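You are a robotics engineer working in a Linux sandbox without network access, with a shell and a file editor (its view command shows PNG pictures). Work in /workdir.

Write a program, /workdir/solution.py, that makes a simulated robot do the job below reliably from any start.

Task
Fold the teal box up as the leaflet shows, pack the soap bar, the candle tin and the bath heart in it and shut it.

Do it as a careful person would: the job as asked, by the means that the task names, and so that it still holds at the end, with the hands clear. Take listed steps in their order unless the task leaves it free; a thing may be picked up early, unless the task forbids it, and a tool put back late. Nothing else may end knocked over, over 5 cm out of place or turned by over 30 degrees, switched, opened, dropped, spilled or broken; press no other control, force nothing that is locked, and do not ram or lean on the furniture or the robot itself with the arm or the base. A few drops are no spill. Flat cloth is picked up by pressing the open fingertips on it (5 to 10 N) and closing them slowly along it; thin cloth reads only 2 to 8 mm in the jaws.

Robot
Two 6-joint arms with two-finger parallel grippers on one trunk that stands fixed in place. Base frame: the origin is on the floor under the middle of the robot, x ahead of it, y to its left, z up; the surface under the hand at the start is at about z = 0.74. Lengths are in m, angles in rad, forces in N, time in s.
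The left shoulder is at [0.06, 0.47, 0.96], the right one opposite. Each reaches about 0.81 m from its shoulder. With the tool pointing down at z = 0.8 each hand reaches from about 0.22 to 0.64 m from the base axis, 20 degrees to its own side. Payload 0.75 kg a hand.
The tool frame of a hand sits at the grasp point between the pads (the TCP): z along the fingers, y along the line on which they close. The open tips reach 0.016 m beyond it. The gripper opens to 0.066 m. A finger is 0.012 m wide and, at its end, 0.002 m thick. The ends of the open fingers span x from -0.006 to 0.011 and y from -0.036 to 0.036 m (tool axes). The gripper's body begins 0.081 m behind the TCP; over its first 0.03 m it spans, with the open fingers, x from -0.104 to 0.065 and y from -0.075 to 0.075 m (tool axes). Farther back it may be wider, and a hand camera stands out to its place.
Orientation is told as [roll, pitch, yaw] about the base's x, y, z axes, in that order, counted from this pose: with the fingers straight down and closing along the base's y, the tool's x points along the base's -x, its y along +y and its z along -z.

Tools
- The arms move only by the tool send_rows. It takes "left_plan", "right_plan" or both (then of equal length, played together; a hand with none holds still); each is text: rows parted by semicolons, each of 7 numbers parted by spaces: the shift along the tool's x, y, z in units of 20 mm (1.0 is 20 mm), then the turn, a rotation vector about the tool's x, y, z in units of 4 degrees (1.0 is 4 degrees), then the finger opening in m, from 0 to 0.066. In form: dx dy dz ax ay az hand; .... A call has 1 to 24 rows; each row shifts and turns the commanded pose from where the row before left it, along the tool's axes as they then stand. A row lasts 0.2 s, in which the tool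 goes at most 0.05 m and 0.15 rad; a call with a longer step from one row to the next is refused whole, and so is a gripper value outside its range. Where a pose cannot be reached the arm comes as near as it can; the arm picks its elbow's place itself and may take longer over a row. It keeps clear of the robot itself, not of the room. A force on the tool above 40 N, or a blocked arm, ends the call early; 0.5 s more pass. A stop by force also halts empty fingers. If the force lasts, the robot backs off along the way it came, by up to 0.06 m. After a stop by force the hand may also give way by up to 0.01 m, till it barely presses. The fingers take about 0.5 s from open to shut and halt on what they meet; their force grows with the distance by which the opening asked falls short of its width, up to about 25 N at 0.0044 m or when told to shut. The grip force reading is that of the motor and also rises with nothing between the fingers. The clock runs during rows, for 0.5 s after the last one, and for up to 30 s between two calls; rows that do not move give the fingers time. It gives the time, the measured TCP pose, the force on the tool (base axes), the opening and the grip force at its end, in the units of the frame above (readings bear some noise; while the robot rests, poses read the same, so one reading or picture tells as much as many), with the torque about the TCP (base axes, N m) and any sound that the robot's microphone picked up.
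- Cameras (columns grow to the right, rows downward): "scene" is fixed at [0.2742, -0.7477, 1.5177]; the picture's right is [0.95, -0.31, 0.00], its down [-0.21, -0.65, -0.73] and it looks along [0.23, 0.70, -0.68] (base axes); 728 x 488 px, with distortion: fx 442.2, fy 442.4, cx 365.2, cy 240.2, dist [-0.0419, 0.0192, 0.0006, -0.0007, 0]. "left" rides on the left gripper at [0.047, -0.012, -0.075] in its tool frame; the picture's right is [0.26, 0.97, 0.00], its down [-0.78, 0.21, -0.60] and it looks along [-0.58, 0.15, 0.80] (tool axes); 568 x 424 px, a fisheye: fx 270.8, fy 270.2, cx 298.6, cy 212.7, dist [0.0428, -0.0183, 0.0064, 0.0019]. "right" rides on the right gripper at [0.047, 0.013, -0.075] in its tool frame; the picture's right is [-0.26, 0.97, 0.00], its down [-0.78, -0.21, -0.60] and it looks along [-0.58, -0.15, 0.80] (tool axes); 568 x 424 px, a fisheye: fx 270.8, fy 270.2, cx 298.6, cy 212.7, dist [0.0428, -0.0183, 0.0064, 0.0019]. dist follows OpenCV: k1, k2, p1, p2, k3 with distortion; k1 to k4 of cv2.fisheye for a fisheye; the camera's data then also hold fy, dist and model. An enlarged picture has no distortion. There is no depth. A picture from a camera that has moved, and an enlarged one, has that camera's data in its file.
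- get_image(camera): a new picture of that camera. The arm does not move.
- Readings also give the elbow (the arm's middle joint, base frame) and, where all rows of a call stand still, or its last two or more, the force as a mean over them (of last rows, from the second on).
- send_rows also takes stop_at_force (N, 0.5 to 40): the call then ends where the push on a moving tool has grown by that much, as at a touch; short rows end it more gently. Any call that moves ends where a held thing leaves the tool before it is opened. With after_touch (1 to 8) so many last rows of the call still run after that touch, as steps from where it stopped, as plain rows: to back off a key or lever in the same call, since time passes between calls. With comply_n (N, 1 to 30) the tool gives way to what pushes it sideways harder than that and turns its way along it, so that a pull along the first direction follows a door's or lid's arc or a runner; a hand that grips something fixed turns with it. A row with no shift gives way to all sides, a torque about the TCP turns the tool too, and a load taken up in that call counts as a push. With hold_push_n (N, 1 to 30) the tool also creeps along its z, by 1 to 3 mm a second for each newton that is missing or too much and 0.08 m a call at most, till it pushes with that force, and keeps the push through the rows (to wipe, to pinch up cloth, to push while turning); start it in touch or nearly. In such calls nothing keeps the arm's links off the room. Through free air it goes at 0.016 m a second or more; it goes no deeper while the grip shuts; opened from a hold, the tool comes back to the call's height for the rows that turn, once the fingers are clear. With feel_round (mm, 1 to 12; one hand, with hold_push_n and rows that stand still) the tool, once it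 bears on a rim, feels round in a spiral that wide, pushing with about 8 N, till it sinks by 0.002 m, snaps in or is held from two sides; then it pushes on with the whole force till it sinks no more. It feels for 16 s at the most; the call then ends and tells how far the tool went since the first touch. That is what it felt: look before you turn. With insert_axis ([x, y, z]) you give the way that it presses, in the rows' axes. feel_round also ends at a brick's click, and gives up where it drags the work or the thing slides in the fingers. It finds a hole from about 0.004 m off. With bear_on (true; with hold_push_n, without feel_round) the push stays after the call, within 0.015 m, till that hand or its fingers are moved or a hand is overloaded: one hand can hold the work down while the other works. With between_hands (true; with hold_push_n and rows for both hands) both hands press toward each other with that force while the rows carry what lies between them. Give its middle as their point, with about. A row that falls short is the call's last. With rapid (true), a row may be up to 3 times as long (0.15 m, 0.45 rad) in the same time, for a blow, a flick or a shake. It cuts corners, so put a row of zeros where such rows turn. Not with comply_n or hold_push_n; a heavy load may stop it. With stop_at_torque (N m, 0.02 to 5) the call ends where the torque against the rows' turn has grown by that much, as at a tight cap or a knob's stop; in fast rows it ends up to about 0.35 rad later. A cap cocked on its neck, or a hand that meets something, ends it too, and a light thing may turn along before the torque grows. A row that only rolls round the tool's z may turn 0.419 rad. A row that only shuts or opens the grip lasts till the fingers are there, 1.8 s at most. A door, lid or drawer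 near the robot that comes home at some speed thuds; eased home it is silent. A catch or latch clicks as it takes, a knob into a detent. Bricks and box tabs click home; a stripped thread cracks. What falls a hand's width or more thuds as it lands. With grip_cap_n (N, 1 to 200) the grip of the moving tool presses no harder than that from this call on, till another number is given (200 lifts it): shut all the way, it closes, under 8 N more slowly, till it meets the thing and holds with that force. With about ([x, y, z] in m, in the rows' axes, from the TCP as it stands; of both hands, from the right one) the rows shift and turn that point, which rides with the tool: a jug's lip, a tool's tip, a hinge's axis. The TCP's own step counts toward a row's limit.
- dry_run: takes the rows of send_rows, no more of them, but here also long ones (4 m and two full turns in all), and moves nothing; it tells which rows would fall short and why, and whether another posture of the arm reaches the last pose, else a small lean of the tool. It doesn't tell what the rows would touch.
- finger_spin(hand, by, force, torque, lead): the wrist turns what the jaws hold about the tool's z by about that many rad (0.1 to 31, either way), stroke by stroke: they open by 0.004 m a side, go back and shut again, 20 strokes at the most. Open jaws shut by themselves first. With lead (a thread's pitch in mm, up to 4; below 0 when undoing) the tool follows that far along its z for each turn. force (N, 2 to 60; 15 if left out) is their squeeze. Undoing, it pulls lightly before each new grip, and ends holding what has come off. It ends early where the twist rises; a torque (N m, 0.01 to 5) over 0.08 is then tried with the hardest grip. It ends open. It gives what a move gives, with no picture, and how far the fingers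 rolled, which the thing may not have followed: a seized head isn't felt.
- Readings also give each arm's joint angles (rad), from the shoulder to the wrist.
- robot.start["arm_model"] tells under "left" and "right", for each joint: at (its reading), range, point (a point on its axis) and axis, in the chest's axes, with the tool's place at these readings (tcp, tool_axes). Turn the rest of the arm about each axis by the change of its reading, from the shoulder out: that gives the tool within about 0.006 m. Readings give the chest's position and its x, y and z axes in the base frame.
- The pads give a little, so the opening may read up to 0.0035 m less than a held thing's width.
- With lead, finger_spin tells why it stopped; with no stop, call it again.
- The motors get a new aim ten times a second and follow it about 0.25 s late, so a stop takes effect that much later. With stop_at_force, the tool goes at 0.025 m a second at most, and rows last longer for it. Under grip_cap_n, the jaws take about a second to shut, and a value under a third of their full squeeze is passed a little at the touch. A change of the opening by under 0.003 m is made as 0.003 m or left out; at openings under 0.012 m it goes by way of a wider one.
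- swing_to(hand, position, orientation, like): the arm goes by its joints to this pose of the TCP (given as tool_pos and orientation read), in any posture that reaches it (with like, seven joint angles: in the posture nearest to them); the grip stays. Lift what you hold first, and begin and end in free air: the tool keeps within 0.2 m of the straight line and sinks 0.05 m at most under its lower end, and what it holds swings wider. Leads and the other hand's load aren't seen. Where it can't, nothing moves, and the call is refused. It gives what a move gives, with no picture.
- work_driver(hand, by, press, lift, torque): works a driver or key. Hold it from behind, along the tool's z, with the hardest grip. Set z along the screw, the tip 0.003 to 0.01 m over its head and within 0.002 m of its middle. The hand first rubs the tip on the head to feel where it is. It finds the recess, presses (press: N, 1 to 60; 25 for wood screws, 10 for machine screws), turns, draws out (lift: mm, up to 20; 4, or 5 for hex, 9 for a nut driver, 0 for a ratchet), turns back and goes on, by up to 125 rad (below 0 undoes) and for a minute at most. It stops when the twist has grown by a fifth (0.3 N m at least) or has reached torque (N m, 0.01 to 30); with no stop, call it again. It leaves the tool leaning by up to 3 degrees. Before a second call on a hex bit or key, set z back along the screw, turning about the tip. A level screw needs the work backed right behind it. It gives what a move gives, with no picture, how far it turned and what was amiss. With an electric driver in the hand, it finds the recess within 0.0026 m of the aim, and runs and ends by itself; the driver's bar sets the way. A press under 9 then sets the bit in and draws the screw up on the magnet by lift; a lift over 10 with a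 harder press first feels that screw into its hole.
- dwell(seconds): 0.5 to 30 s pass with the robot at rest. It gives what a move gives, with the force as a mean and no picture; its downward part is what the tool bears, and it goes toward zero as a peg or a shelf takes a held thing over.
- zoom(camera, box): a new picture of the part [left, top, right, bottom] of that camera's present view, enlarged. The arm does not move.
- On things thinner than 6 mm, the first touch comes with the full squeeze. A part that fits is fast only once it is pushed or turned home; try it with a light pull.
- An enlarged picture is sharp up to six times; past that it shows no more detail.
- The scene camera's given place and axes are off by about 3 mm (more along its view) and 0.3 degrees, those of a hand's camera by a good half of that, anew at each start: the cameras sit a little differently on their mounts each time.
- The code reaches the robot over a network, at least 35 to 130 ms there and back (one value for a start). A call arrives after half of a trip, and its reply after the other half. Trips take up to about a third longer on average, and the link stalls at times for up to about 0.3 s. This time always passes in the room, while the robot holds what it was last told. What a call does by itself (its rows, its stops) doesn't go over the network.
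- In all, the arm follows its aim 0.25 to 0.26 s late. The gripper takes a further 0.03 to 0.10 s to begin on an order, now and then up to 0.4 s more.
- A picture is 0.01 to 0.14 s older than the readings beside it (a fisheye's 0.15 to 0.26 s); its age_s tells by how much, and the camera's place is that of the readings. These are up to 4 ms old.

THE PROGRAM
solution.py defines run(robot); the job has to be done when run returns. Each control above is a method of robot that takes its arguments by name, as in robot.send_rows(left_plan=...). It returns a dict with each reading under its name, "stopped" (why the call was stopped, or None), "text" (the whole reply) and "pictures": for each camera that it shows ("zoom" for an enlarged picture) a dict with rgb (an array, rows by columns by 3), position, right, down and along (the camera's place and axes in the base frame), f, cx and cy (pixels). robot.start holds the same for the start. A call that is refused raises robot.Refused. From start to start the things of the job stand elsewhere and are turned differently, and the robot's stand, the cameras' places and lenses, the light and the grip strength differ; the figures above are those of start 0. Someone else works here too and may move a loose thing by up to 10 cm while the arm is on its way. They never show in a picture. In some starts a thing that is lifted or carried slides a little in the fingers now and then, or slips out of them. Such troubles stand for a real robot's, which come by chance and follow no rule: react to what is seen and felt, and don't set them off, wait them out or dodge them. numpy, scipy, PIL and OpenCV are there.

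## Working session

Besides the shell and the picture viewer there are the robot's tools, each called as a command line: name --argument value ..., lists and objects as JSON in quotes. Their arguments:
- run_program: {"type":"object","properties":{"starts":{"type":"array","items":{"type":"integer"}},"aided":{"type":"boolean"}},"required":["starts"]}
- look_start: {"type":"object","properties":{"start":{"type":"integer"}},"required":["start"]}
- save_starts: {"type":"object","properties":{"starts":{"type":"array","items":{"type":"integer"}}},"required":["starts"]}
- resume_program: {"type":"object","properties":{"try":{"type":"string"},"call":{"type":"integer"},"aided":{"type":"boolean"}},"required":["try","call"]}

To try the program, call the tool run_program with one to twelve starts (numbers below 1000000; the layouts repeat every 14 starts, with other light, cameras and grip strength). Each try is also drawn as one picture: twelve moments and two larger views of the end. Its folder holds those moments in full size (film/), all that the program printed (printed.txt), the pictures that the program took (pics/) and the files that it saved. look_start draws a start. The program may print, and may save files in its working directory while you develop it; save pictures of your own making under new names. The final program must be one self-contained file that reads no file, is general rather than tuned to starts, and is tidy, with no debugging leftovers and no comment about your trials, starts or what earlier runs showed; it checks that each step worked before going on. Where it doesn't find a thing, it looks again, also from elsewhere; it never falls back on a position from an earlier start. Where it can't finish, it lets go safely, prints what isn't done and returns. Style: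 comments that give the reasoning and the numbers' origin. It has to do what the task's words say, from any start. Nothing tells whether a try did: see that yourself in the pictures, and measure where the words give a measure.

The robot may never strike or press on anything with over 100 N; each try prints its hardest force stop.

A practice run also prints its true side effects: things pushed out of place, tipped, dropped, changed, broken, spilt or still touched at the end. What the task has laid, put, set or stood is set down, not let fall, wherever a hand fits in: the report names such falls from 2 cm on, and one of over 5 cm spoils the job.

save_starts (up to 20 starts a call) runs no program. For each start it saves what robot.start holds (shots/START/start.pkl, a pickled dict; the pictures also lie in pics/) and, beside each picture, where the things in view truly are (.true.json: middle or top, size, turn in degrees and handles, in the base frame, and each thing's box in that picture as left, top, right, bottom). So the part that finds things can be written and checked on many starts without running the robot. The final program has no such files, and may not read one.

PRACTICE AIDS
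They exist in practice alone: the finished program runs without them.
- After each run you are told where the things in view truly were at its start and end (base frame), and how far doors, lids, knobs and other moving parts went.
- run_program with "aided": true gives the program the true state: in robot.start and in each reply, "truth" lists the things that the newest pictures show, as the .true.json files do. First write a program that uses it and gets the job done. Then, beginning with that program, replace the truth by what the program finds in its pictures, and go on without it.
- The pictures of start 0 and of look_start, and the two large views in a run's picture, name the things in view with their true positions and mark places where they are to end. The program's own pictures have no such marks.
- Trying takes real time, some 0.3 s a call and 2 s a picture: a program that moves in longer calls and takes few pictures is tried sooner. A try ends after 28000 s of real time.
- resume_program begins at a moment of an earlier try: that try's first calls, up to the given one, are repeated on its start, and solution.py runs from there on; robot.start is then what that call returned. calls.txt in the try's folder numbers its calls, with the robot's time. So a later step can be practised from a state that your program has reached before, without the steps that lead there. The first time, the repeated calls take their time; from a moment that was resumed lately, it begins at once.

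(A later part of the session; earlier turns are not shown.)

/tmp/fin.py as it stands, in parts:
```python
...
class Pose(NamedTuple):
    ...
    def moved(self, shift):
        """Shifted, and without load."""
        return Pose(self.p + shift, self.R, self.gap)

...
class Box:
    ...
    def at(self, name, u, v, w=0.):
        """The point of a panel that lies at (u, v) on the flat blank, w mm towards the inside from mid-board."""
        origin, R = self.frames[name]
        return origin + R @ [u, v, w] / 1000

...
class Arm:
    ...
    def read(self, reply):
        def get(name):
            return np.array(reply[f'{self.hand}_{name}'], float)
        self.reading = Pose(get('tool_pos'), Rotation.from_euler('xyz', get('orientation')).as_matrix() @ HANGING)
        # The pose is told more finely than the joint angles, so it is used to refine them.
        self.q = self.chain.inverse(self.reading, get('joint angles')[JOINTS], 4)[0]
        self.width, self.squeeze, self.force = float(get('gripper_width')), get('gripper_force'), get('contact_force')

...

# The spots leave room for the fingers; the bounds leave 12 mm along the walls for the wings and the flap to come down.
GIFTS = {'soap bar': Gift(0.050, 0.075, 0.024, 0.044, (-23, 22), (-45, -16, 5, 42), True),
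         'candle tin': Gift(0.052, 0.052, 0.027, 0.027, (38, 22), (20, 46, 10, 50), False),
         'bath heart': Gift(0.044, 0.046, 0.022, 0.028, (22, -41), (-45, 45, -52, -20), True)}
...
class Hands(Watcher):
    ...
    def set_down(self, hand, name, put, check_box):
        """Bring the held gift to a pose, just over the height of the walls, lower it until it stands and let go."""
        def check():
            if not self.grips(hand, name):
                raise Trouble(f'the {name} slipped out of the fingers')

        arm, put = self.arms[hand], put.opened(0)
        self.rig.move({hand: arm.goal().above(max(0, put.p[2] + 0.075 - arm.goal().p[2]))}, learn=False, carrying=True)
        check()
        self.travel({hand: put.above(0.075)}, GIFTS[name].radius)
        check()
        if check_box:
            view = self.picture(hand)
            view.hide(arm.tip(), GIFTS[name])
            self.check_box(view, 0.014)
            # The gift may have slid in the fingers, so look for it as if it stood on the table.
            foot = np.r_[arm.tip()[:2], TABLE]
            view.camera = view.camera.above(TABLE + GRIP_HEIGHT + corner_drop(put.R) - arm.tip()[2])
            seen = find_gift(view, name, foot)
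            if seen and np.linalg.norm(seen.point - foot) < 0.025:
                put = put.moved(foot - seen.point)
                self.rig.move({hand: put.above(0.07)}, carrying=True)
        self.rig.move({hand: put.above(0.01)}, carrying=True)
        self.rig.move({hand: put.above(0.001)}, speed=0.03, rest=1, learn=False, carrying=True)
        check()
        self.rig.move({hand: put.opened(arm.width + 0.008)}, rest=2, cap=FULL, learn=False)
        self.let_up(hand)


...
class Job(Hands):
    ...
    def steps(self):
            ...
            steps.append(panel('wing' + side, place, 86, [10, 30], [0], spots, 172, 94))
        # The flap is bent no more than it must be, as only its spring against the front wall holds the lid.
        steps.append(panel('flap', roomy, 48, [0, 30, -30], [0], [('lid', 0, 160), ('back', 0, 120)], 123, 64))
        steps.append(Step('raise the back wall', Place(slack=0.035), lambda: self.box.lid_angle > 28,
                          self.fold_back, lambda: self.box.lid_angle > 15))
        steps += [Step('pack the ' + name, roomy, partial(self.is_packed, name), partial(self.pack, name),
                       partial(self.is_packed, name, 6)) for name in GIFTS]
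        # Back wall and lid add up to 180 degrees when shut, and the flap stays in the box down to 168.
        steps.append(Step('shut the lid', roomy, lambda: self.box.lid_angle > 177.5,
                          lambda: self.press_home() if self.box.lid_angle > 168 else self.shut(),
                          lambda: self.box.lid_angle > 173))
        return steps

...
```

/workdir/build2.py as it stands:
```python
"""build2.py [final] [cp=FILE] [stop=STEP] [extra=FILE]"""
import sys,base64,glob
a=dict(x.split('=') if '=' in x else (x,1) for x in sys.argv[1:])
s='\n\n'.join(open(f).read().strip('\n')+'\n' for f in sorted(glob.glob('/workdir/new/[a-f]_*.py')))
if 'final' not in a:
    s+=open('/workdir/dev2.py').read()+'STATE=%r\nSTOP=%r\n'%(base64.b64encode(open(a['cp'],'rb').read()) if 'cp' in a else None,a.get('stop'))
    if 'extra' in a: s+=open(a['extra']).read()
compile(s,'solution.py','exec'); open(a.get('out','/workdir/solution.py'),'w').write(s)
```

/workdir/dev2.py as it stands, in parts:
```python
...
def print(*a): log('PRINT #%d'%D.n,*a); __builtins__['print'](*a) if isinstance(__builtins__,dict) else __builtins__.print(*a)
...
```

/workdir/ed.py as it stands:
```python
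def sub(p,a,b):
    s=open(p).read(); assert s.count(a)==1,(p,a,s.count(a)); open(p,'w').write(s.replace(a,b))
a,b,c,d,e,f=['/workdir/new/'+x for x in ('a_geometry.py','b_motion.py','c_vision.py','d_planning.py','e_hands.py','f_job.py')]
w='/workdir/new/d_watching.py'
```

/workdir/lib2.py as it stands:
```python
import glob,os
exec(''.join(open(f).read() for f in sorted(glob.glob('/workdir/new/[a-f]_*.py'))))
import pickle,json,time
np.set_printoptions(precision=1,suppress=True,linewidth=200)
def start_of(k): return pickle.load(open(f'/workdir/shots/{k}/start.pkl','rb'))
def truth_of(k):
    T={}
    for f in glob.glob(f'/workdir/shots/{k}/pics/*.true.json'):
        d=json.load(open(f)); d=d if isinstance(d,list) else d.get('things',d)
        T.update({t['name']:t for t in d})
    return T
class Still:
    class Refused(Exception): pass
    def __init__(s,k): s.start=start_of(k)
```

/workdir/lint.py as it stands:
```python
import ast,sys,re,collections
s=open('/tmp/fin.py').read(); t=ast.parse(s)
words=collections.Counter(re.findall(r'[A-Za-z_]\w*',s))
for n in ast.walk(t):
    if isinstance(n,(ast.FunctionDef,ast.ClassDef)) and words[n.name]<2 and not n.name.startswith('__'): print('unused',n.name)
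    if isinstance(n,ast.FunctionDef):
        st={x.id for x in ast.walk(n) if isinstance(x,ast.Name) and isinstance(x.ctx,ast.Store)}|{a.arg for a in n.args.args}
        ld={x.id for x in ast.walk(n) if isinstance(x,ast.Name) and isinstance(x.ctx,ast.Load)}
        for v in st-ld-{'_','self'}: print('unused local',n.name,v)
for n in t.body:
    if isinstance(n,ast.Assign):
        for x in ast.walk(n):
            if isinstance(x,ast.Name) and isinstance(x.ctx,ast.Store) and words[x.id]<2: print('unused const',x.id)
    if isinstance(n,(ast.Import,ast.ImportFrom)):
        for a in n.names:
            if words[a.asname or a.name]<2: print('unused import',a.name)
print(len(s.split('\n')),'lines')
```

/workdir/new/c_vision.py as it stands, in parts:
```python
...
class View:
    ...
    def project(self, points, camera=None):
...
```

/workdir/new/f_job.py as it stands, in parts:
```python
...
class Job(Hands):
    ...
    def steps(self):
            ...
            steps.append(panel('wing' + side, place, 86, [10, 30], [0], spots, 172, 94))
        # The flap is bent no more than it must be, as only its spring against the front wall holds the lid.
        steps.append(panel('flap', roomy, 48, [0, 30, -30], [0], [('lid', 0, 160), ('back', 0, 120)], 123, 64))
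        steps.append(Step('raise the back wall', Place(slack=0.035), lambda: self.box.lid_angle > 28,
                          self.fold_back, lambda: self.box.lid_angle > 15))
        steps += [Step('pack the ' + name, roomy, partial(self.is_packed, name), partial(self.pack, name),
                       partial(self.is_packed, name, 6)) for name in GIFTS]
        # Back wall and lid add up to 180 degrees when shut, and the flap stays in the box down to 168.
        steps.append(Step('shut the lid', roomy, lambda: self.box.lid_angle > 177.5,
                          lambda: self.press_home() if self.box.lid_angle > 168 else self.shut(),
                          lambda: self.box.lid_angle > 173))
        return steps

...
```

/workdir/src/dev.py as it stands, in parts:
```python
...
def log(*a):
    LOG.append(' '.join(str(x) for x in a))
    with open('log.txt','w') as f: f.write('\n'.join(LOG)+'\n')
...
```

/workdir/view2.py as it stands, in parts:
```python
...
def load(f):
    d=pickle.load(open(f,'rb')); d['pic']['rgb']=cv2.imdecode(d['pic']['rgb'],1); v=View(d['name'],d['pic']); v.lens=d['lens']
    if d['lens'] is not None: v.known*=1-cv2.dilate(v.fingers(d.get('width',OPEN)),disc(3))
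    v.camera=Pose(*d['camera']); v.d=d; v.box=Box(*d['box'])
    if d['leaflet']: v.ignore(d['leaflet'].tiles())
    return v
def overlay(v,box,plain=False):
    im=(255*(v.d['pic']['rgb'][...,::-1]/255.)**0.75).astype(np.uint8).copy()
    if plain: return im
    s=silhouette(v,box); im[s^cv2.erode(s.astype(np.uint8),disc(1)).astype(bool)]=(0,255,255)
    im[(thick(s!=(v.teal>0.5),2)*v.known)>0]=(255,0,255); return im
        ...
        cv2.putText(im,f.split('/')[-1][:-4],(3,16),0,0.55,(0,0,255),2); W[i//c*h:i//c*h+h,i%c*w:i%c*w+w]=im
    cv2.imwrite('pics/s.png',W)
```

```bash
cd /workdir && cp -r new new_068 && cat S M && ./S 068_start107 | cut -c1-220 | tail -60
```

```text
#!/usr/bin/env python3
"""S run_dir [from_call] : one line per operation"""
import sys,re,glob
for d in sorted(glob.glob('/workdir/runs/%s*'%sys.argv[1])):
    lo=int(sys.argv[2]) if len(sys.argv)>2 else 0; hi=int(sys.argv[3]) if len(sys.argv)>3 else 9999; out=[]; n=0
    print('---',d[14:])
    for l in open(d+'/log.txt').read().split('\n'):
        if l.startswith('#'): n=int(l[1:].split()[0]); out.append([n,re.sub('fold the | the|clear_away|fold_','',l).strip()])
        elif out: out[-1][1]+=' ¦ '+re.sub(r'look #\d+ \d+s |w0.00\d|PRINT |Backing off: |\(the readings.*','',l.strip()).replace('  ',' ')
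    for n,l in out:
        if lo<=n<=hi: print(l[:420])
#!/bin/bash
# M run from to
cat /workdir/runs/$1*/moves.txt | awk -v a=$2 -v b=$3 '{if(match($0,/#[0-9]+/)) n=substr($0,RSTART+1,RLENGTH-1)+0; if(n>=a&&n<=b) print}' | sed 's/  */ /g; s/\[ /[/g; s/ uvz//g; s/ err / e/g; s/ F / F/g; s/ sq / q/g' | cut -c1-${4:-170}
--- 068_start107
#0 ¦ leaflet 672,16,5 ¦ (431,-31,167.9) candle(646,-353) soap(352,314) bath(284,162)
#27 sideL  bath heart ¦ #36 stopped in row 3 (left hand): the held thing left the tool; the commanded pose is now the measured one. ¦ (432,-31,167.9) candle(646,-353) soap(352,314) bath(298,181)
#41 sideL  bath heart ¦ (431,-31,167.9) candle(646,-353) soap(352,314) bath(470,314)
#59 sideL slide [350.  15. 180.] ¦ (373,8,174.8) 
#69 sideL slide [350.  15. 180.] ¦ (357,16,177.4) 
#79 sideL ¦ (355,13,176.2) sL 15
#91 sideL ¦ (349,12,173.9) sL 91 feL -34 beL -34
#107 sideR slide [385.  15. 180.] ¦ (382,14,177.5) 
#117 sideR slide [385.  15. 180.] ¦ (388,15,179.0) 
#127 sideR ¦ (395,19,178.8) sR 9
#139 sideR ¦ (397,22,178.8) sR 17
#151 sideR ¦ (395,29,179.6) sR 93 feR -37 beR -37
#167 back earL ¦ (385,33,181.0) beL 93
#182 back earR  soap bar ¦ (386,32,181.0) candle(647,-353) bath(470,314) soap(355,345)
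#200 back earR ¦ (391,30,179.7) beR 96
#215 front earL ¦ (382,28,180.0) feL 92
#230 front earR ¦ (390,27,180.1) feR 94
#245 roll front wall front ¦ (393,15,179.7) top 7 inner 5
#258 roll front wall front ¦ plan roll_front:1692 l other_arm=0.04 ¦ (394,12,179.1) front 91 top 82 inner 95
#287 wingR ¦ (400,15,180.0) wR 9
#301 wingR ¦ #310 stopped in row 18 (right hand): the force on the tool passed its limit at 46 N  ¦ (400,16,180.1) wR 15
#316 wingR ¦ plan sweep:1571 l box_at_fingers=0.02 ¦ (396,21,180.8) wR 95
#329 wingL ¦ (394,21,179.5) wL 4
#341 wingL ¦ (393,21,178.6) wL 20
#353 wingL ¦ (396,26,175.5) wL 94
#366 flap ¦ (397,27,175.7) flap 17
#379 flap ¦ (395,36,175.5) flap 63
#390 raise back wall back ¦ (394,37,175.7) back 12 lid -2
#404 raise back wall back ¦ (392,40,176.3) back 36 lid 9
#418 pack soap bar ¦ (391,41,176.4) candle(646,-354) bath(470,314) soap(415,13)
#438 pack candle tin ¦ (391,40,175.7) bath(470,314) soap(415,12) candle(352,19)
#458 pack bath heart ¦ (390,40,175.6) soap(414,12) candle(352,19) bath(376,76)
#477 shut lid ¦ (390,42,175.8) back 89 lid 91 flap 88 ¦ #506 The box is folded, packed and shut. ¦ end #506 1100 s {('fold the sideL', 'preparing'): 4, 'fold the sideR': 3, 'fold the wingR': 3, 'fold the wingL': 3} ¦ 
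```

View /workdir/runs/068_start107/film.png

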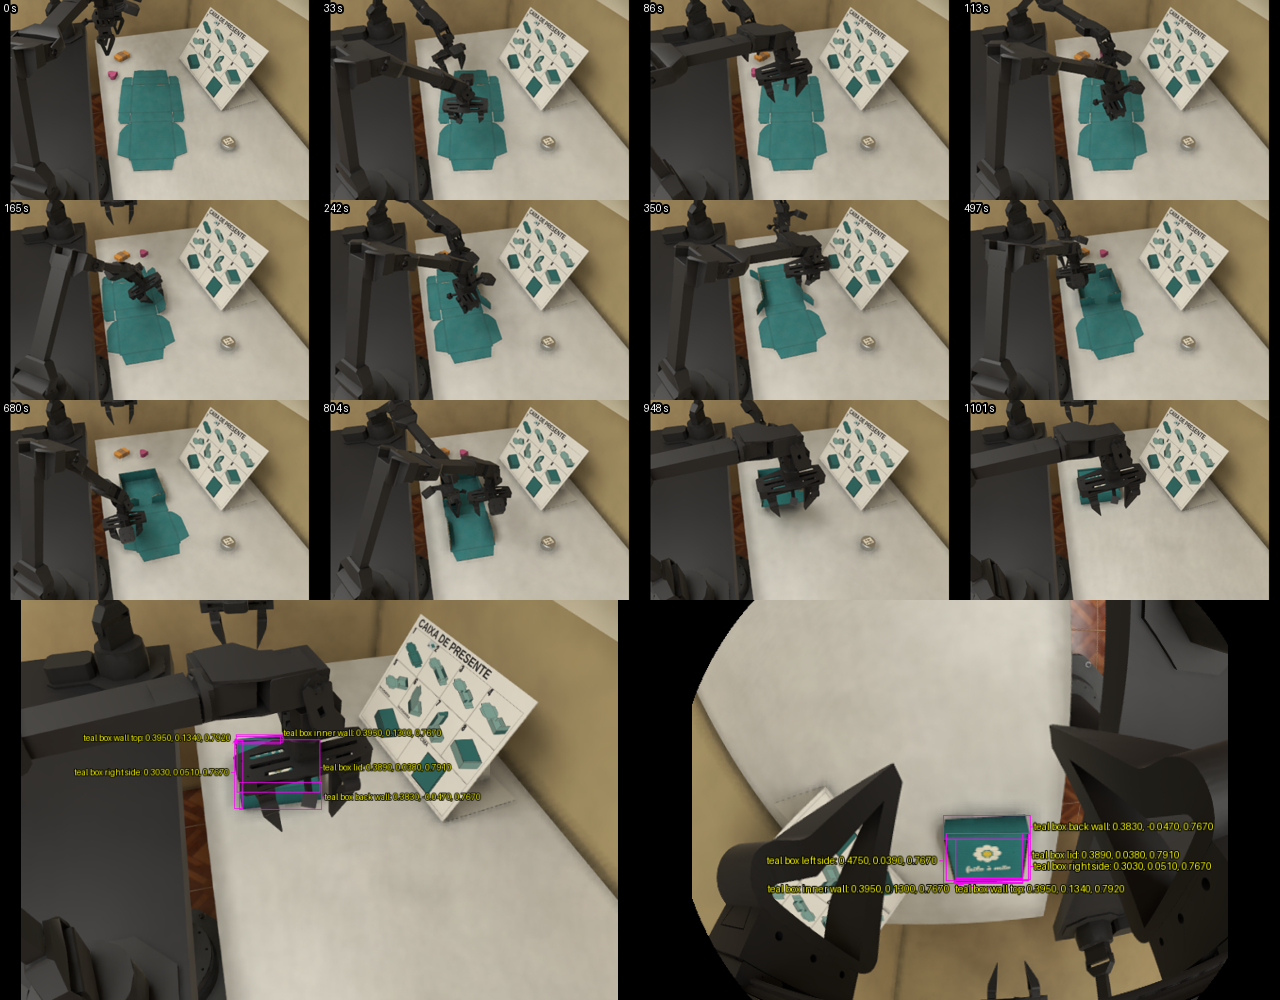

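```bash
cd /workdir && cat > ends.py <<'EOF'
"""ends.py run : per start the last hand view before shutting and the last view"""
from view2 import *
import re
rows=[]
for d in sorted(glob.glob('runs/%s_*'%sys.argv[1])):
    n=[int(l[1:].split()[0]) for l in open(d+'/log.txt') if l.startswith('#') and 'shut the lid' in l][0]
    fs=sorted(glob.glob(d+'/v*.pkl')); before=[f for f in fs if int(f.split('/')[-1][1:5])<=n]
    ims=[]
    for f,z in ((before[-3],0.75),(fs[-1],0.79)):
        v=load(f); im=overlay(v,None,True)
        if z>0.76:
            p=v.project(v.box.at('floor',0,0,40)); im=cv2.getRectSubPix(im,(190,142),(float(p[0]),float(p[1])))
        im=cv2.resize(im,(300,224),interpolation=cv2.INTER_AREA); cv2.putText(im,d[-3:],(3,16),0,0.55,(0,0,255),2); ims.append(im)
    rows.append(np.vstack(ims))
while len(rows)%4: rows.append(rows[0]*0)
cv2.imwrite('pics/s.png',np.vstack([np.hstack(rows[i:i+4]) for i in range(0,len(rows),4)]))
EOF
python3 ends.py 068; ./M 068_start107 301 312 200; ./S 068_start108 | grep -B1 -A2 "held thing" | cut -c1-260
```

```text
== look #301 661s (400,15,180.0) w0.000 wR 9
 cpu 3.4
== #301 fold the wingR 
#303 travel:1256 | r [101 240 71] e[0 -1 0] F[-1 -1 0] w 64.0 q0
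 #304 wrongness 0.000 approach:1412
#305 pry:1530 | r [101 237 10] e[1 2 3] F[0 1 0] w 64.0 q0
#306 pry:1530 | r [100 239 5] e[1 0 1] F[0 0 2] w 64.0 q0
#307 pry:1530 | r [101 239 4] e[0 0 0] F[0 0 1] w 64.0 q0
#308 pry:1532 | r [104 240 1] e[-2 -1 -1] F[-6 -6 32] w 63.2 q6
#309 pry:1534 | r [101 239 1] e[-3 0 -1] F[-8 -4 30] w 53.2 q16
 #310 stop: stopped in row 18 (right hand): the force on the tool passed its limit at 46 N (the readings are from after the stop); the command
#310 pry:1536 | r [99 240 18] e[0 0 0] F[1 0 0] w 49.6 q0
== PRINT #310 Backing off: stopped in row 18 (right hand): the force on the tool passed its limit at 46 N (the readings are from after the stop); the commanded pose is now the measured one.
#311 back_off:2162 | l [40 -200 242] e[0 0 0] F[0 0 -1] w 65.6 q0 | r [101 240 19] e[-1 0 1] F[-3 -3 9] w 58.0 q0
#312 back_off:2166 | r [68 238 81] e[-2 1 -6] F[0 0 -1] w 59.2 q0
#395 raise back wall back ¦ (371,35,179.2) back 40 lid 5
#409 pack soap bar ¦ #418 stopped in row 5 (left hand): the held thing left the tool; the commanded pose is now the measured one. ¦ (371,34,179.1) bath(649,304) candle(547,-422)
#423 pack soap bar find_gifts ¦ (371,34,179.2) bath(649,304) candle(547,-422) soap(446,316)
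#426 pack soap bar ¦ (371,34,179.1) bath(649,304) candle(547,-422) soap(395,11)
```

View /workdir/pics/s.png

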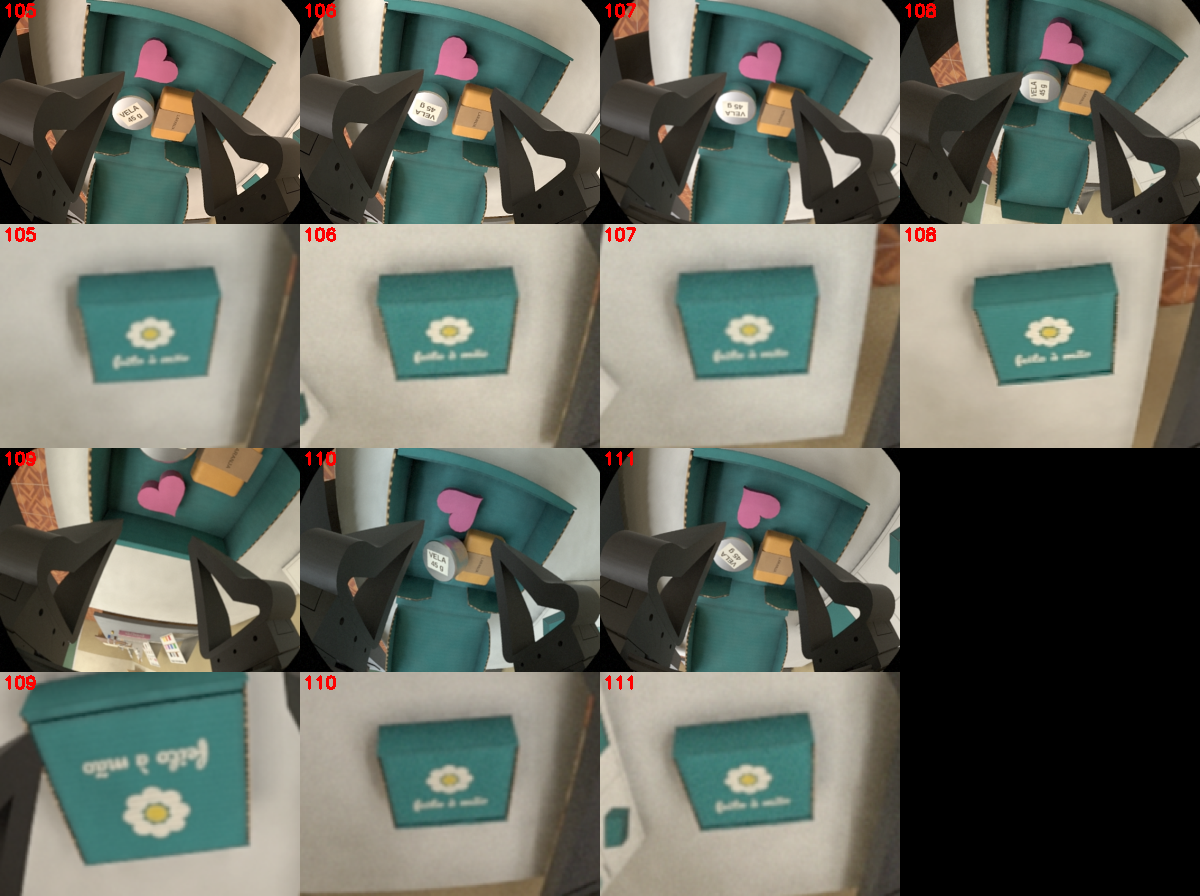

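```bash
cd /workdir && ./S 068_start110 | tail -8 | cut -c1-250; ls runs/068_start110/v04[6-9]* runs/068_start110/v050*; for s in 105 106 108 109 111; do ./S 068_start$s | grep -E "pack bath|shut|wing" | cut -c1-200; done
```

```text
#398 pack soap bar ¦ (369,46,176.5) candle(531,-505) bath(304,343) soap(389,20)
#419 pack candle tin ¦ (370,46,176.5) bath(304,343) soap(389,20) candle(326,41)
#441 pack candle tin ¦ #451 wrongness 0.012 set_down:2005 ¦ (369,46,176.4) bath(304,343) soap(389,20) candle(333,28)
#460 pack bath heart ¦ (370,46,176.4) soap(389,20) candle(333,28) bath(351,83)
#479 shut lid ¦ (366,56,177.2) back 89 lid 88 flap 86
#508 shut lid ¦ (368,56,176.9) back 89 lid 88 flap 88
#518 shut lid ¦ (368,56,177.0) back 89 lid 88 flap 88
#528 shut lid ¦ #530 wrongness 0.050 approach:1412 ¦ #530 the box is not where it was. ¦ (368,56,177.0)  ¦ #535 The box is folded, packed and shut. ¦ end #535 1108 s {('fold the sideL', 'preparing'): 4, 'fold the sideL': 3, 'fold the wingL': 3, 'shut
runs/068_start110/v0460_r.pkl
runs/068_start110/v0462_l.pkl
runs/068_start110/v0470_l.pkl
runs/068_start110/v0476_l.pkl
runs/068_start110/v0478_l.pkl
runs/068_start110/v0479_r.pkl
runs/068_start110/v0481_r.pkl
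runs/068_start110/v0507_l.pkl
runs/068_start110/v0508_r.pkl
#248 wingR ¦ plan pry:1525 r stand=0.10 ¦ (380,8,178.0) wR 6
#260 wingR ¦ (379,8,178.0) wR 15
#272 wingR ¦ plan sweep:1571 l box_at_fingers=0.03 ¦ (376,12,179.0) wR 94
#285 wingL ¦ (374,13,178.2) wL 1
#297 wingL ¦ (372,14,177.2) wL 8
#309 wingL ¦ (370,14,176.5) wL 20
#321 wingL ¦ (372,20,174.1) wL 95
#426 pack bath heart ¦ (369,35,175.4) soap(389,6) candle(333,12) bath(352,72)
#445 shut lid ¦ (370,40,175.6) back 86 lid 92 flap 88 ¦ #474 The box is folded, packed and shut. ¦ end #474 993 s {('fold the sideL', 'preparing'): 3, 'fold the sideL': 3, 'fold the wingR': 3, 'fold t
#305 wingR ¦ (390,15,180.3) wR 14
#319 wingR ¦ (387,21,180.3) wR 95
#332 wingL ¦ (387,21,179.3) wL 6
#344 wingL ¦ (386,22,178.2) wL 20
#356 wingL ¦ (388,28,175.6) wL 92
#465 pack bath heart ¦ #472 the jaws missed the bath heart. ¦ (383,41,176.0) 
#478 pack bath heart ¦ #480 the bath heart is not where it was. ¦ (384,40,176.0) soap(409,14) candle(344,20)
#485 pack bath heart find_gifts ¦ (383,40,176.0) soap(408,14) candle(343,20) bath(501,424)
#492 pack bath heart ¦ (383,41,176.0) soap(408,15) candle(343,21) bath(369,81)
#511 shut lid ¦ (383,45,176.2) back 88 lid 91 flap 88 ¦ #540 The box is folded, packed and shut. ¦ end #540 1084 s {('fold the sideL', 'preparing'): 5, 'fold the sideL': 4, 'fold the sideR': 3, 'fold 
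#277 wingR ¦ (381,9,180.5) wR 4
#291 wingR ¦ (381,10,180.4) wR 16
#305 wingR ¦ (377,16,181.2) wR 95
#318 wingL ¦ (375,16,180.5) wL 7
#330 wingL ¦ (374,16,179.9) wL 21
#342 wingL ¦ (375,23,177.8) wL 94
#466 pack bath heart ¦ (372,34,179.1) soap(396,11) candle(337,13) bath(350,69)
#484 shut lid ¦ (371,37,179.5) back 89 lid 92 flap 88 ¦ #513 The box is folded, packed and shut. ¦ end #513 1096 s {('fold the sideL', 'preparing'): 5, 'fold the sideL': 3, 'fold the wingR': 3, 'fold 
#305 wingL ¦ (389,1,-0.4) wL 15
#317 wingL ¦ (385,-6,-0.8) wL 96
#330 wingR ¦ (384,-7,0.4) wR 14
#342 wingR ¦ (387,-13,2.9) wR 95
#446 pack bath heart ¦ (387,-21,1.6) soap(411,5) candle(351,3) bath(366,-57)
#466 shut lid ¦ (386,-27,1.1) back 88 lid 91 flap 88 ¦ #495 The box is folded, packed and shut. ¦ end #495 1015 s {('fold the sideR', 'preparing'): 7, 'fold the sideR': 3} ¦ 
#258 wingR ¦ (392,5,181.7) wR 14
#272 wingR shift_tray [385.  15. 180.] ¦ (387,13,180.1) 
#282 wingR ¦ (383,20,182.1) wR 94
#295 wingL ¦ (383,21,180.9) wL 13
#307 wingL ¦ (385,26,178.2) wL 93
#415 pack bath heart ¦ (382,41,180.2) soap(409,13) candle(347,16) bath(361,76)
#434 shut lid ¦ (381,46,180.5) back 89 lid 89 flap 88 ¦ #463 The box is folded, packed and shut. ¦ end #463 1001 s {('fold the sideL', 'preparing'): 4, 'fold the sideL': 3} ¦ 
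```

```bash
cd /workdir && ls runs/068_start110/v04[2-5]* runs/068_start110/v05* | tr '\n' ' '; python3 view2.py 3 568 run=068_start110 432 438 476 507 508 530 534 535; tail -12 runs/068_start110/log.txt; ./M 068_start110 424 440 150
```

```text
runs/068_start110/v0421_r.pkl runs/068_start110/v0432_r.pkl runs/068_start110/v0438_r.pkl runs/068_start110/v0440_l.pkl runs/068_start110/v0441_r.pkl runs/068_start110/v0443_l.pkl runs/068_start110/v0451_l.pkl runs/068_start110/v0457_l.pkl runs/068_start110/v0459_l.pkl runs/068_start110/v0507_l.pkl runs/068_start110/v0508_r.pkl runs/068_start110/v0510_l.pkl runs/068_start110/v0517_l.pkl runs/068_start110/v0518_r.pkl runs/068_start110/v0520_l.pkl runs/068_start110/v0527_l.pkl runs/068_start110/v0528_r.pkl runs/068_start110/v0530_l.pkl runs/068_start110/v0534_l.pkl runs/068_start110/v0535_r.pkl #479 shut the lid 
  look #508 1040s (366,56,177.2) w0.001 back 89 lid 88 flap 86
#508 shut the lid 
  look #518 1068s (368,56,176.9) w0.001 back 89 lid 88 flap 88
#518 shut the lid 
  look #528 1096s (368,56,177.0) w0.001 back 89 lid 88 flap 88
#528 shut the lid 
   #530 wrongness 0.050 approach:1412
PRINT #530 Backing off: the box is not where it was.
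  look #535 1108s (368,56,177.0) w0.001
PRINT #535 The box is folded, packed and shut.
end #535 1108 s {('fold the sideL', 'preparing'): 4, 'fold the sideL': 3, 'fold the wingL': 3, 'shut the lid': 4}
#424 carry:1975 | r [-197 538 17] e[0 1 -1] F[0 0 1] w 66.0 q0
#425 carry:1975 | r [-198 538 4] e[2 1 0] F[0 0 0] w 66.0 q0
#426 carry:1978 | r [-195 538 4] e[-1 1 0] F[2 0 1] w 50.7 q12
#427 set_down:1998 | r [-198 539 79] e[2 1 -3] F[1 1 -1] w 50.7 q12
 route set_down:2000 lack -22.5 legs 3
#428 travel:1256 | r [-196 541 162] e[0 -2 -2] F[0 0 -2] w 50.7 q13
#430 travel:1256 | r [42 20 171] e[-4 3 7] F[-3 -5 -1] w 50.7 q13
#431 travel:1256 | r [35 22 85] e[3 -1 3] F[1 -1 0] w 50.7 q12
 #432 wrongness 0.000 set_down:2005
#433 set_down:2012 | r [32 13 79] e[1 1 2] F[0 0 0] w 50.7 q12
#434 set_down:2013 | r [32 14 19] e[1 0 2] F[0 0 1] w 50.6 q12
#435 set_down:2014 | r [30 11 14] e[2 3 6] F[-4 -6 5] w 49.9 q10
#436 set_down:2016 | r [30 10 12] e[2 3 5] F[0 1 1] w 57.8 q0
#437 let_up:1442 | r [31 10 88] e[0 0 -5] F[0 1 0] w 57.8 q0
#439 travel:1256 | r [-16 431 297] e[-1 -3 3] F[3 1 0] w 64.0 q0
```

View /workdir/pics/s.png

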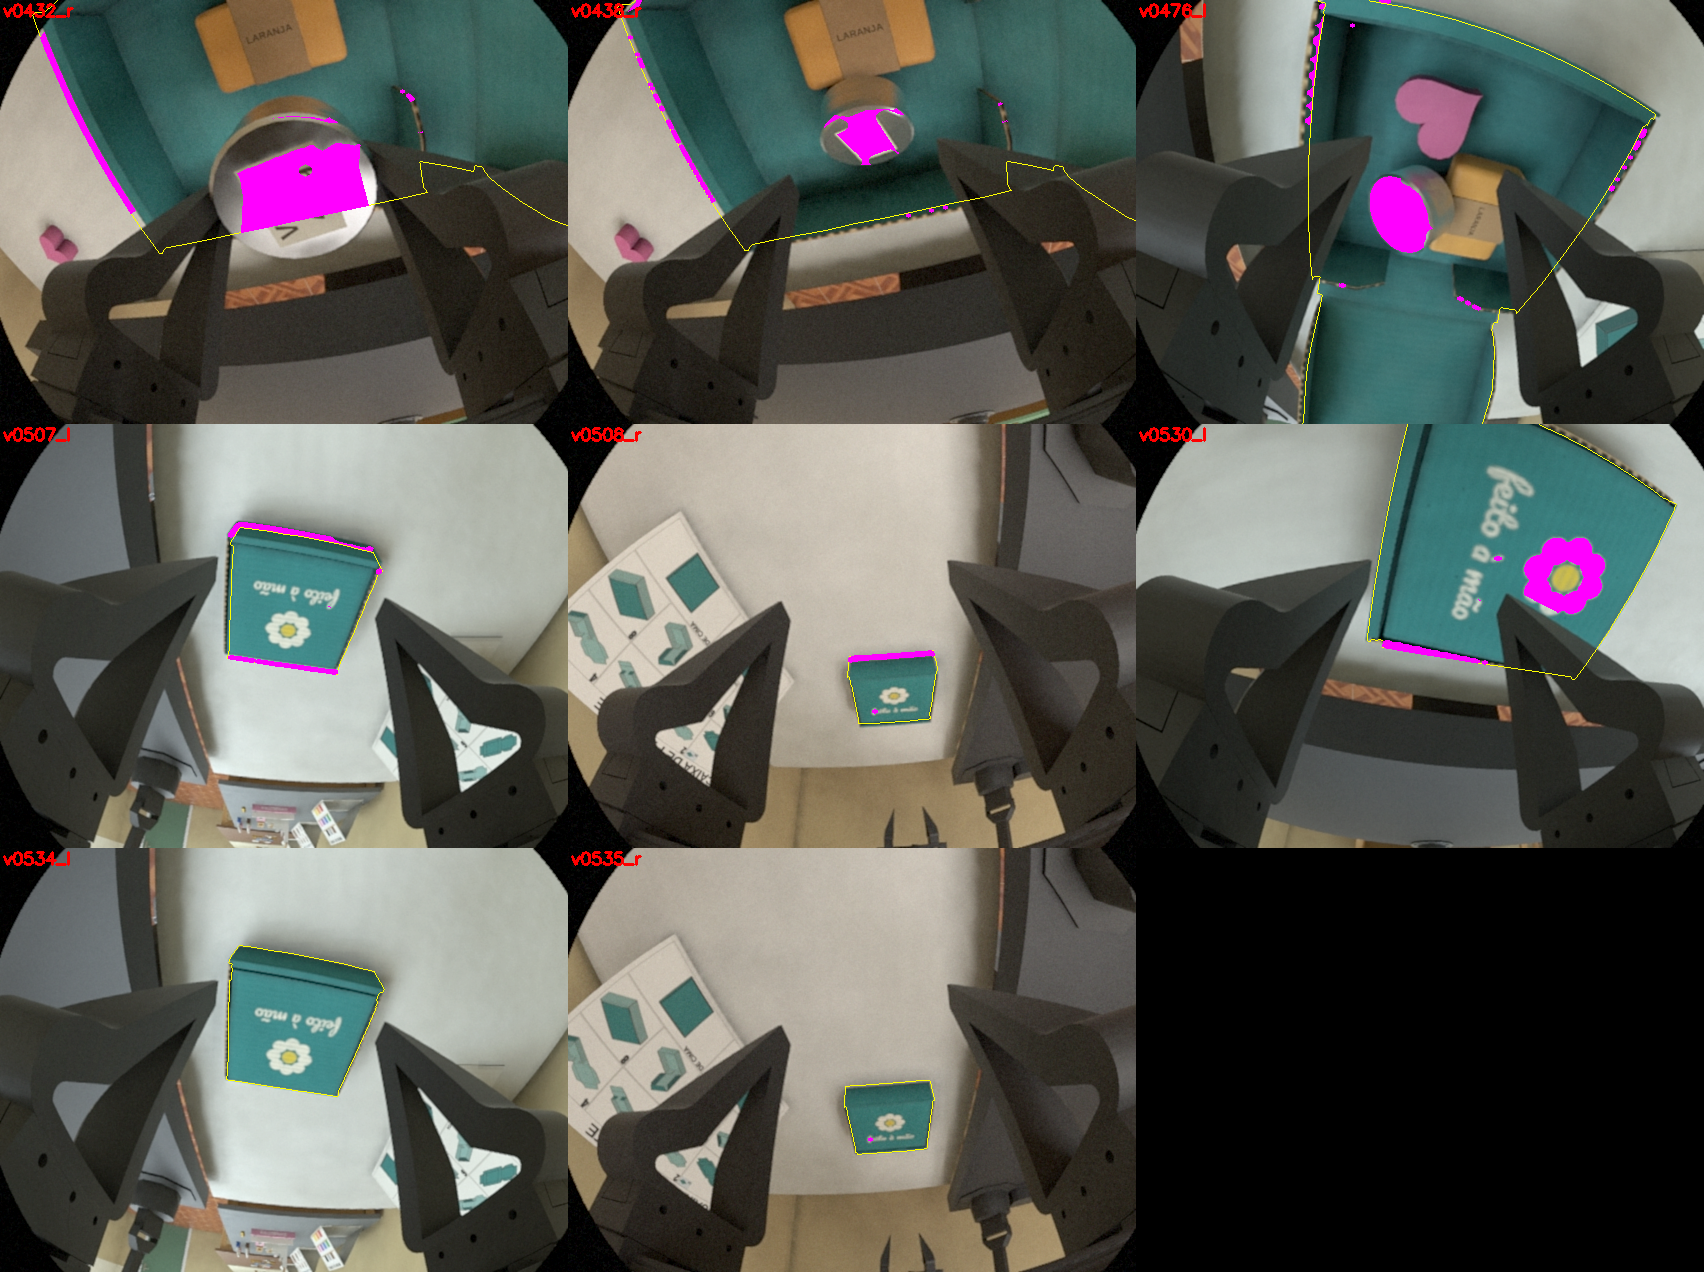

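```bash
cd /workdir && python3 - <<'EOF'
import re,glob,numpy as np
for d in sorted(glob.glob('runs/06[38]_*')):
    L=open(d+'/moves.txt').read().split('\n'); name=None
    for i,l in enumerate(L):
        m=re.match(r'== #\d+ pack the (\w+)',l)
        if m: name=m.group(1)
        if 'wrongness' in l and 'set_down' in l:
            P=lambda s: np.array([float(x) for x in re.search(r'\[([^\]]*)\]',s).group(1).split()])
            try:
                a=P(L[i-1]); b=P(L[i+1]); rest=[x for x in L[i+1:i+14]]
                low=[x for x in rest if 'set_down' in x and '[' in x][-2]
                look=[x for x in rest if x.startswith('== look')][0]
                bx=[float(x) for x in re.search(r'\(([^)]*)\)',look).group(1).split(',')]
                g=[float(x) for x in re.search(name+r'\(([^)]*)\)',look).group(1).split(',')]
                t=np.radians(bx[2]); dx,dy=g[0]-bx[0],g[1]-bx[1]
                print(d[-7:],name,'corr',(b-a)[:2],'tip',P(low),'final (%.0f,%.0f)'%(dx*np.cos(t)+dy*np.sin(t),-dx*np.sin(t)+dy*np.cos(t)))
            except Exception as e: print(d,name,'?')
EOF
```

```text
runs/063_start100 soap ?
runs/063_start100 candle ?
runs/063_start100 bath ?
runs/063_start101 soap ?
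runs/063_start101 candle ?
runs/063_start101 bath ?
runs/063_start102 soap ?
runs/063_start102 candle ?
runs/063_start102 bath ?
runs/063_start104 soap ?
runs/063_start104 candle ?
runs/063_start104 bath ?
runs/063_start98 soap ?
runs/063_start98 candle ?
runs/063_start98 bath ?
runs/063_start99 soap ?
runs/063_start99 candle ?
runs/063_start99 bath ?
runs/068_start105 soap ?
runs/068_start105 candle ?
runs/068_start105 bath ?
runs/068_start106 soap ?
runs/068_start106 candle ?
runs/068_start106 bath ?
runs/068_start107 soap ?
runs/068_start107 candle ?
runs/068_start107 bath ?
runs/068_start108 soap ?
runs/068_start108 candle ?
runs/068_start108 bath ?
runs/068_start109 soap ?
runs/068_start109 candle ?
runs/068_start109 bath ?
runs/068_start110 soap ?
runs/068_start110 candle ?
runs/068_start110 candle ?
runs/068_start110 bath ?
runs/068_start111 soap ?
runs/068_start111 candle ?
runs/068_start111 bath ?
```

```bash
cd /workdir && grep -A12 "wrongness.*set_down" runs/068_start105/moves.txt | head -14 | cut -c1-150
```

```text
   #396 wrongness 0.000 set_down:2005
#397 set_down:2012 | l uvz [-26  21  78] err [2 1 0] F [ 3 -2 -2] w 49.8 sq 10
#398 set_down:2013 | l uvz [-24  25  25] err [ 0 -2  6] F [ 1  0 -1] w 49.8 sq 10
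#399 set_down:2014 | l uvz [-22  23   9] err [-1 -1 -1] F [-1  1  0] w 49.8 sq 10
#400 set_down:2016 | l uvz [-24  24   9] err [ 1 -1  1] F [-1  0  1] w 57.8 sq 0
#401 let_up:1442 | l uvz [-27  24  86] err [ 2 -1 -3] F [ 0 -1 -1] w 57.8 sq 0
#403 travel:1256 | l uvz [  24 -178  245] err [0 2 2] F [ 2 -2  1] w 63.6 sq 0
==   look #405 870s (369,34,175.3) w0.000 bath(403,340) candle(594,-326) soap(390,5)
   cpu 3.5
== #405 pack the candle tin 
#406 travel:1256 | r uvz [-254  340   90] err [ 0  1 -4] F [-6 -2  0] w 65.9 sq 0
   #407 wrongness 0.000 carry:1967
#408 travel:1256 | r uvz [-255  338   72] err [ 1  1 -2] F [1 0 1] w 65.9 sq 0
--
```

```bash
cd /workdir && cat > t18.py <<'EOF'
import re,glob,sys,numpy as np
for d in sorted(glob.glob('runs/%s_*'%sys.argv[1])):
    L=open(d+'/moves.txt').read().split('\n'); name=None; out=[]
    for i,l in enumerate(L):
        m=re.match(r'== #\d+ pack the (\w+)',l)
        if m: name=m.group(1)
        if 'wrongness' in l and 'set_down' in l:
            P=lambda s: np.array([int(x) for x in re.search(r'\[([^\]]*)\]',s).group(1).split()])
            try:
                a=P(L[i-1]); b=P(L[i+1]); rest=[x for x in L[i+1:i+12]]
                low=[x for x in rest if 'set_down' in x and '[' in x][-2]
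                look=[x for x in rest if 'look #' in x][0]
                bx=[float(x) for x in re.search(r'\(([^)]*)\)',look).group(1).split(',')]
                g=[float(x) for x in re.search(name+r'\(([^)]*)\)',look).group(1).split(',')]
                t=np.radians(bx[2]); dx,dy=g[0]-bx[0],g[1]-bx[1]
                out.append('%s c%s t%s (%.0f,%.0f)'%(name[0],(b-a)[:2],P(low),dx*np.cos(t)+dy*np.sin(t),-dx*np.sin(t)+dy*np.cos(t)))
            except Exception as e: out.append(name+'?')
    print(d[-3:],re.sub(r'\[ +','[',re.sub(' +',' ',' | '.join(out))))
EOF
python3 t18.py '06[38]'
```

```text
100 s c[-3 -2] t[-35 23 8] (-35,30) | c c[5 -1] t[43 21 7] (42,25) | b c[-6 0] t[-6 -42 9] (-7,-38)
101 s c[-1 -3] t[36 23 8] (34,28) | c c[4 -3] t[-38 22 9] (-39,20) | b c[-8 -8] t[1 -49 13] (5,-39)
102 s c[2 0] t[-35 22 12] (-35,27) | c c[4 0] t[42 23 7] (43,22) | b c[2 -1] t[3 -43 9] (-1,-37)
103 
104 s c[-3 -4] t[-33 21 8] (-35,29) | c c[4 5] t[36 22 9] (37,27) | b c[0 -6] t[3 -47 9] (-1,-37)
t98 s c[4 4] t[-36 22 9] (-36,27) | c c[1 -1] t[42 23 8] (39,24) | b c[0 -3] t[2 -41 8] (-2,-37)
t99 s c[8 4] t[-30 22 9] (-34,28) | c c[6 -1] t[40 22 10] (41,27) | b c[-8 -2] t[-6 -41 8] (-5,-37)
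105 s c[-2 -2] t[-22 23 9] (-23,27) | c c[5 -1] t[38 23 8] (35,26) | b c[-5 -4] t[18 -40 8] (20,-36)
106 s c[3 1] t[-24 22 7] (-27,24) | c c[2 0] t[40 20 9] (38,24) | b c[-6 -4] t[17 -44 7] (17,-39)
107 s c[-2 -5] t[-23 20 8] (-26,26) | c c[-4 0] t[40 20 12] (37,24) | b c[3 1] t[22 -40 9] (17,-35)
108 s c[1 -5] t[-23 17 6] (-24,23) | c c[2 0] t[38 25 6] (35,22) | b c[-5 -1] t[20 -40 11] (23,-35)
109 s c[-1 -3] t[23 21 10] (24,26) | c c[1 -1] t[-35 22 11] (-35,25) | b c[0 0] t[-25 -44 10] (-22,-35)
110 s c[4 1] t[-20 21 6] (-22,25) | c c[-3 -9] t[30 11 14] (44,8) | c c[-9 -2] t[31 22 9] (35,20) | b c[-1 -1] t[24 -41 8] (21,-36)
111 s c[1 0] t[-24 23 8] (-27,28) | c c[3 0] t[38 23 7] (35,24) | b c[-4 3] t[18 -38 8] (21,-35)
```

```bash
cd /workdir && python3 - <<'EOF'
from ed import *
sub(c,"(38, 22), (20, 46, 10, 50)","(42, 22), (20, 48, 10, 50)")
sub(c,"the bounds leave 12 mm along","the bounds leave 10 mm along")
sub(e,"""                put = put.moved(foot - seen.point)
""","""                put = put.moved((foot - seen.point) / 2)     # half, since a gift that has only tipped looks shifted too
""")
sub(f,"self.box.lid_angle > 177.5","self.box.lid_angle > 176.5")
EOF
python3 build2.py final out=/tmp/fin.py; python3 lint.py; python3 build2.py
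```

```text
unused run
2217 lines
```

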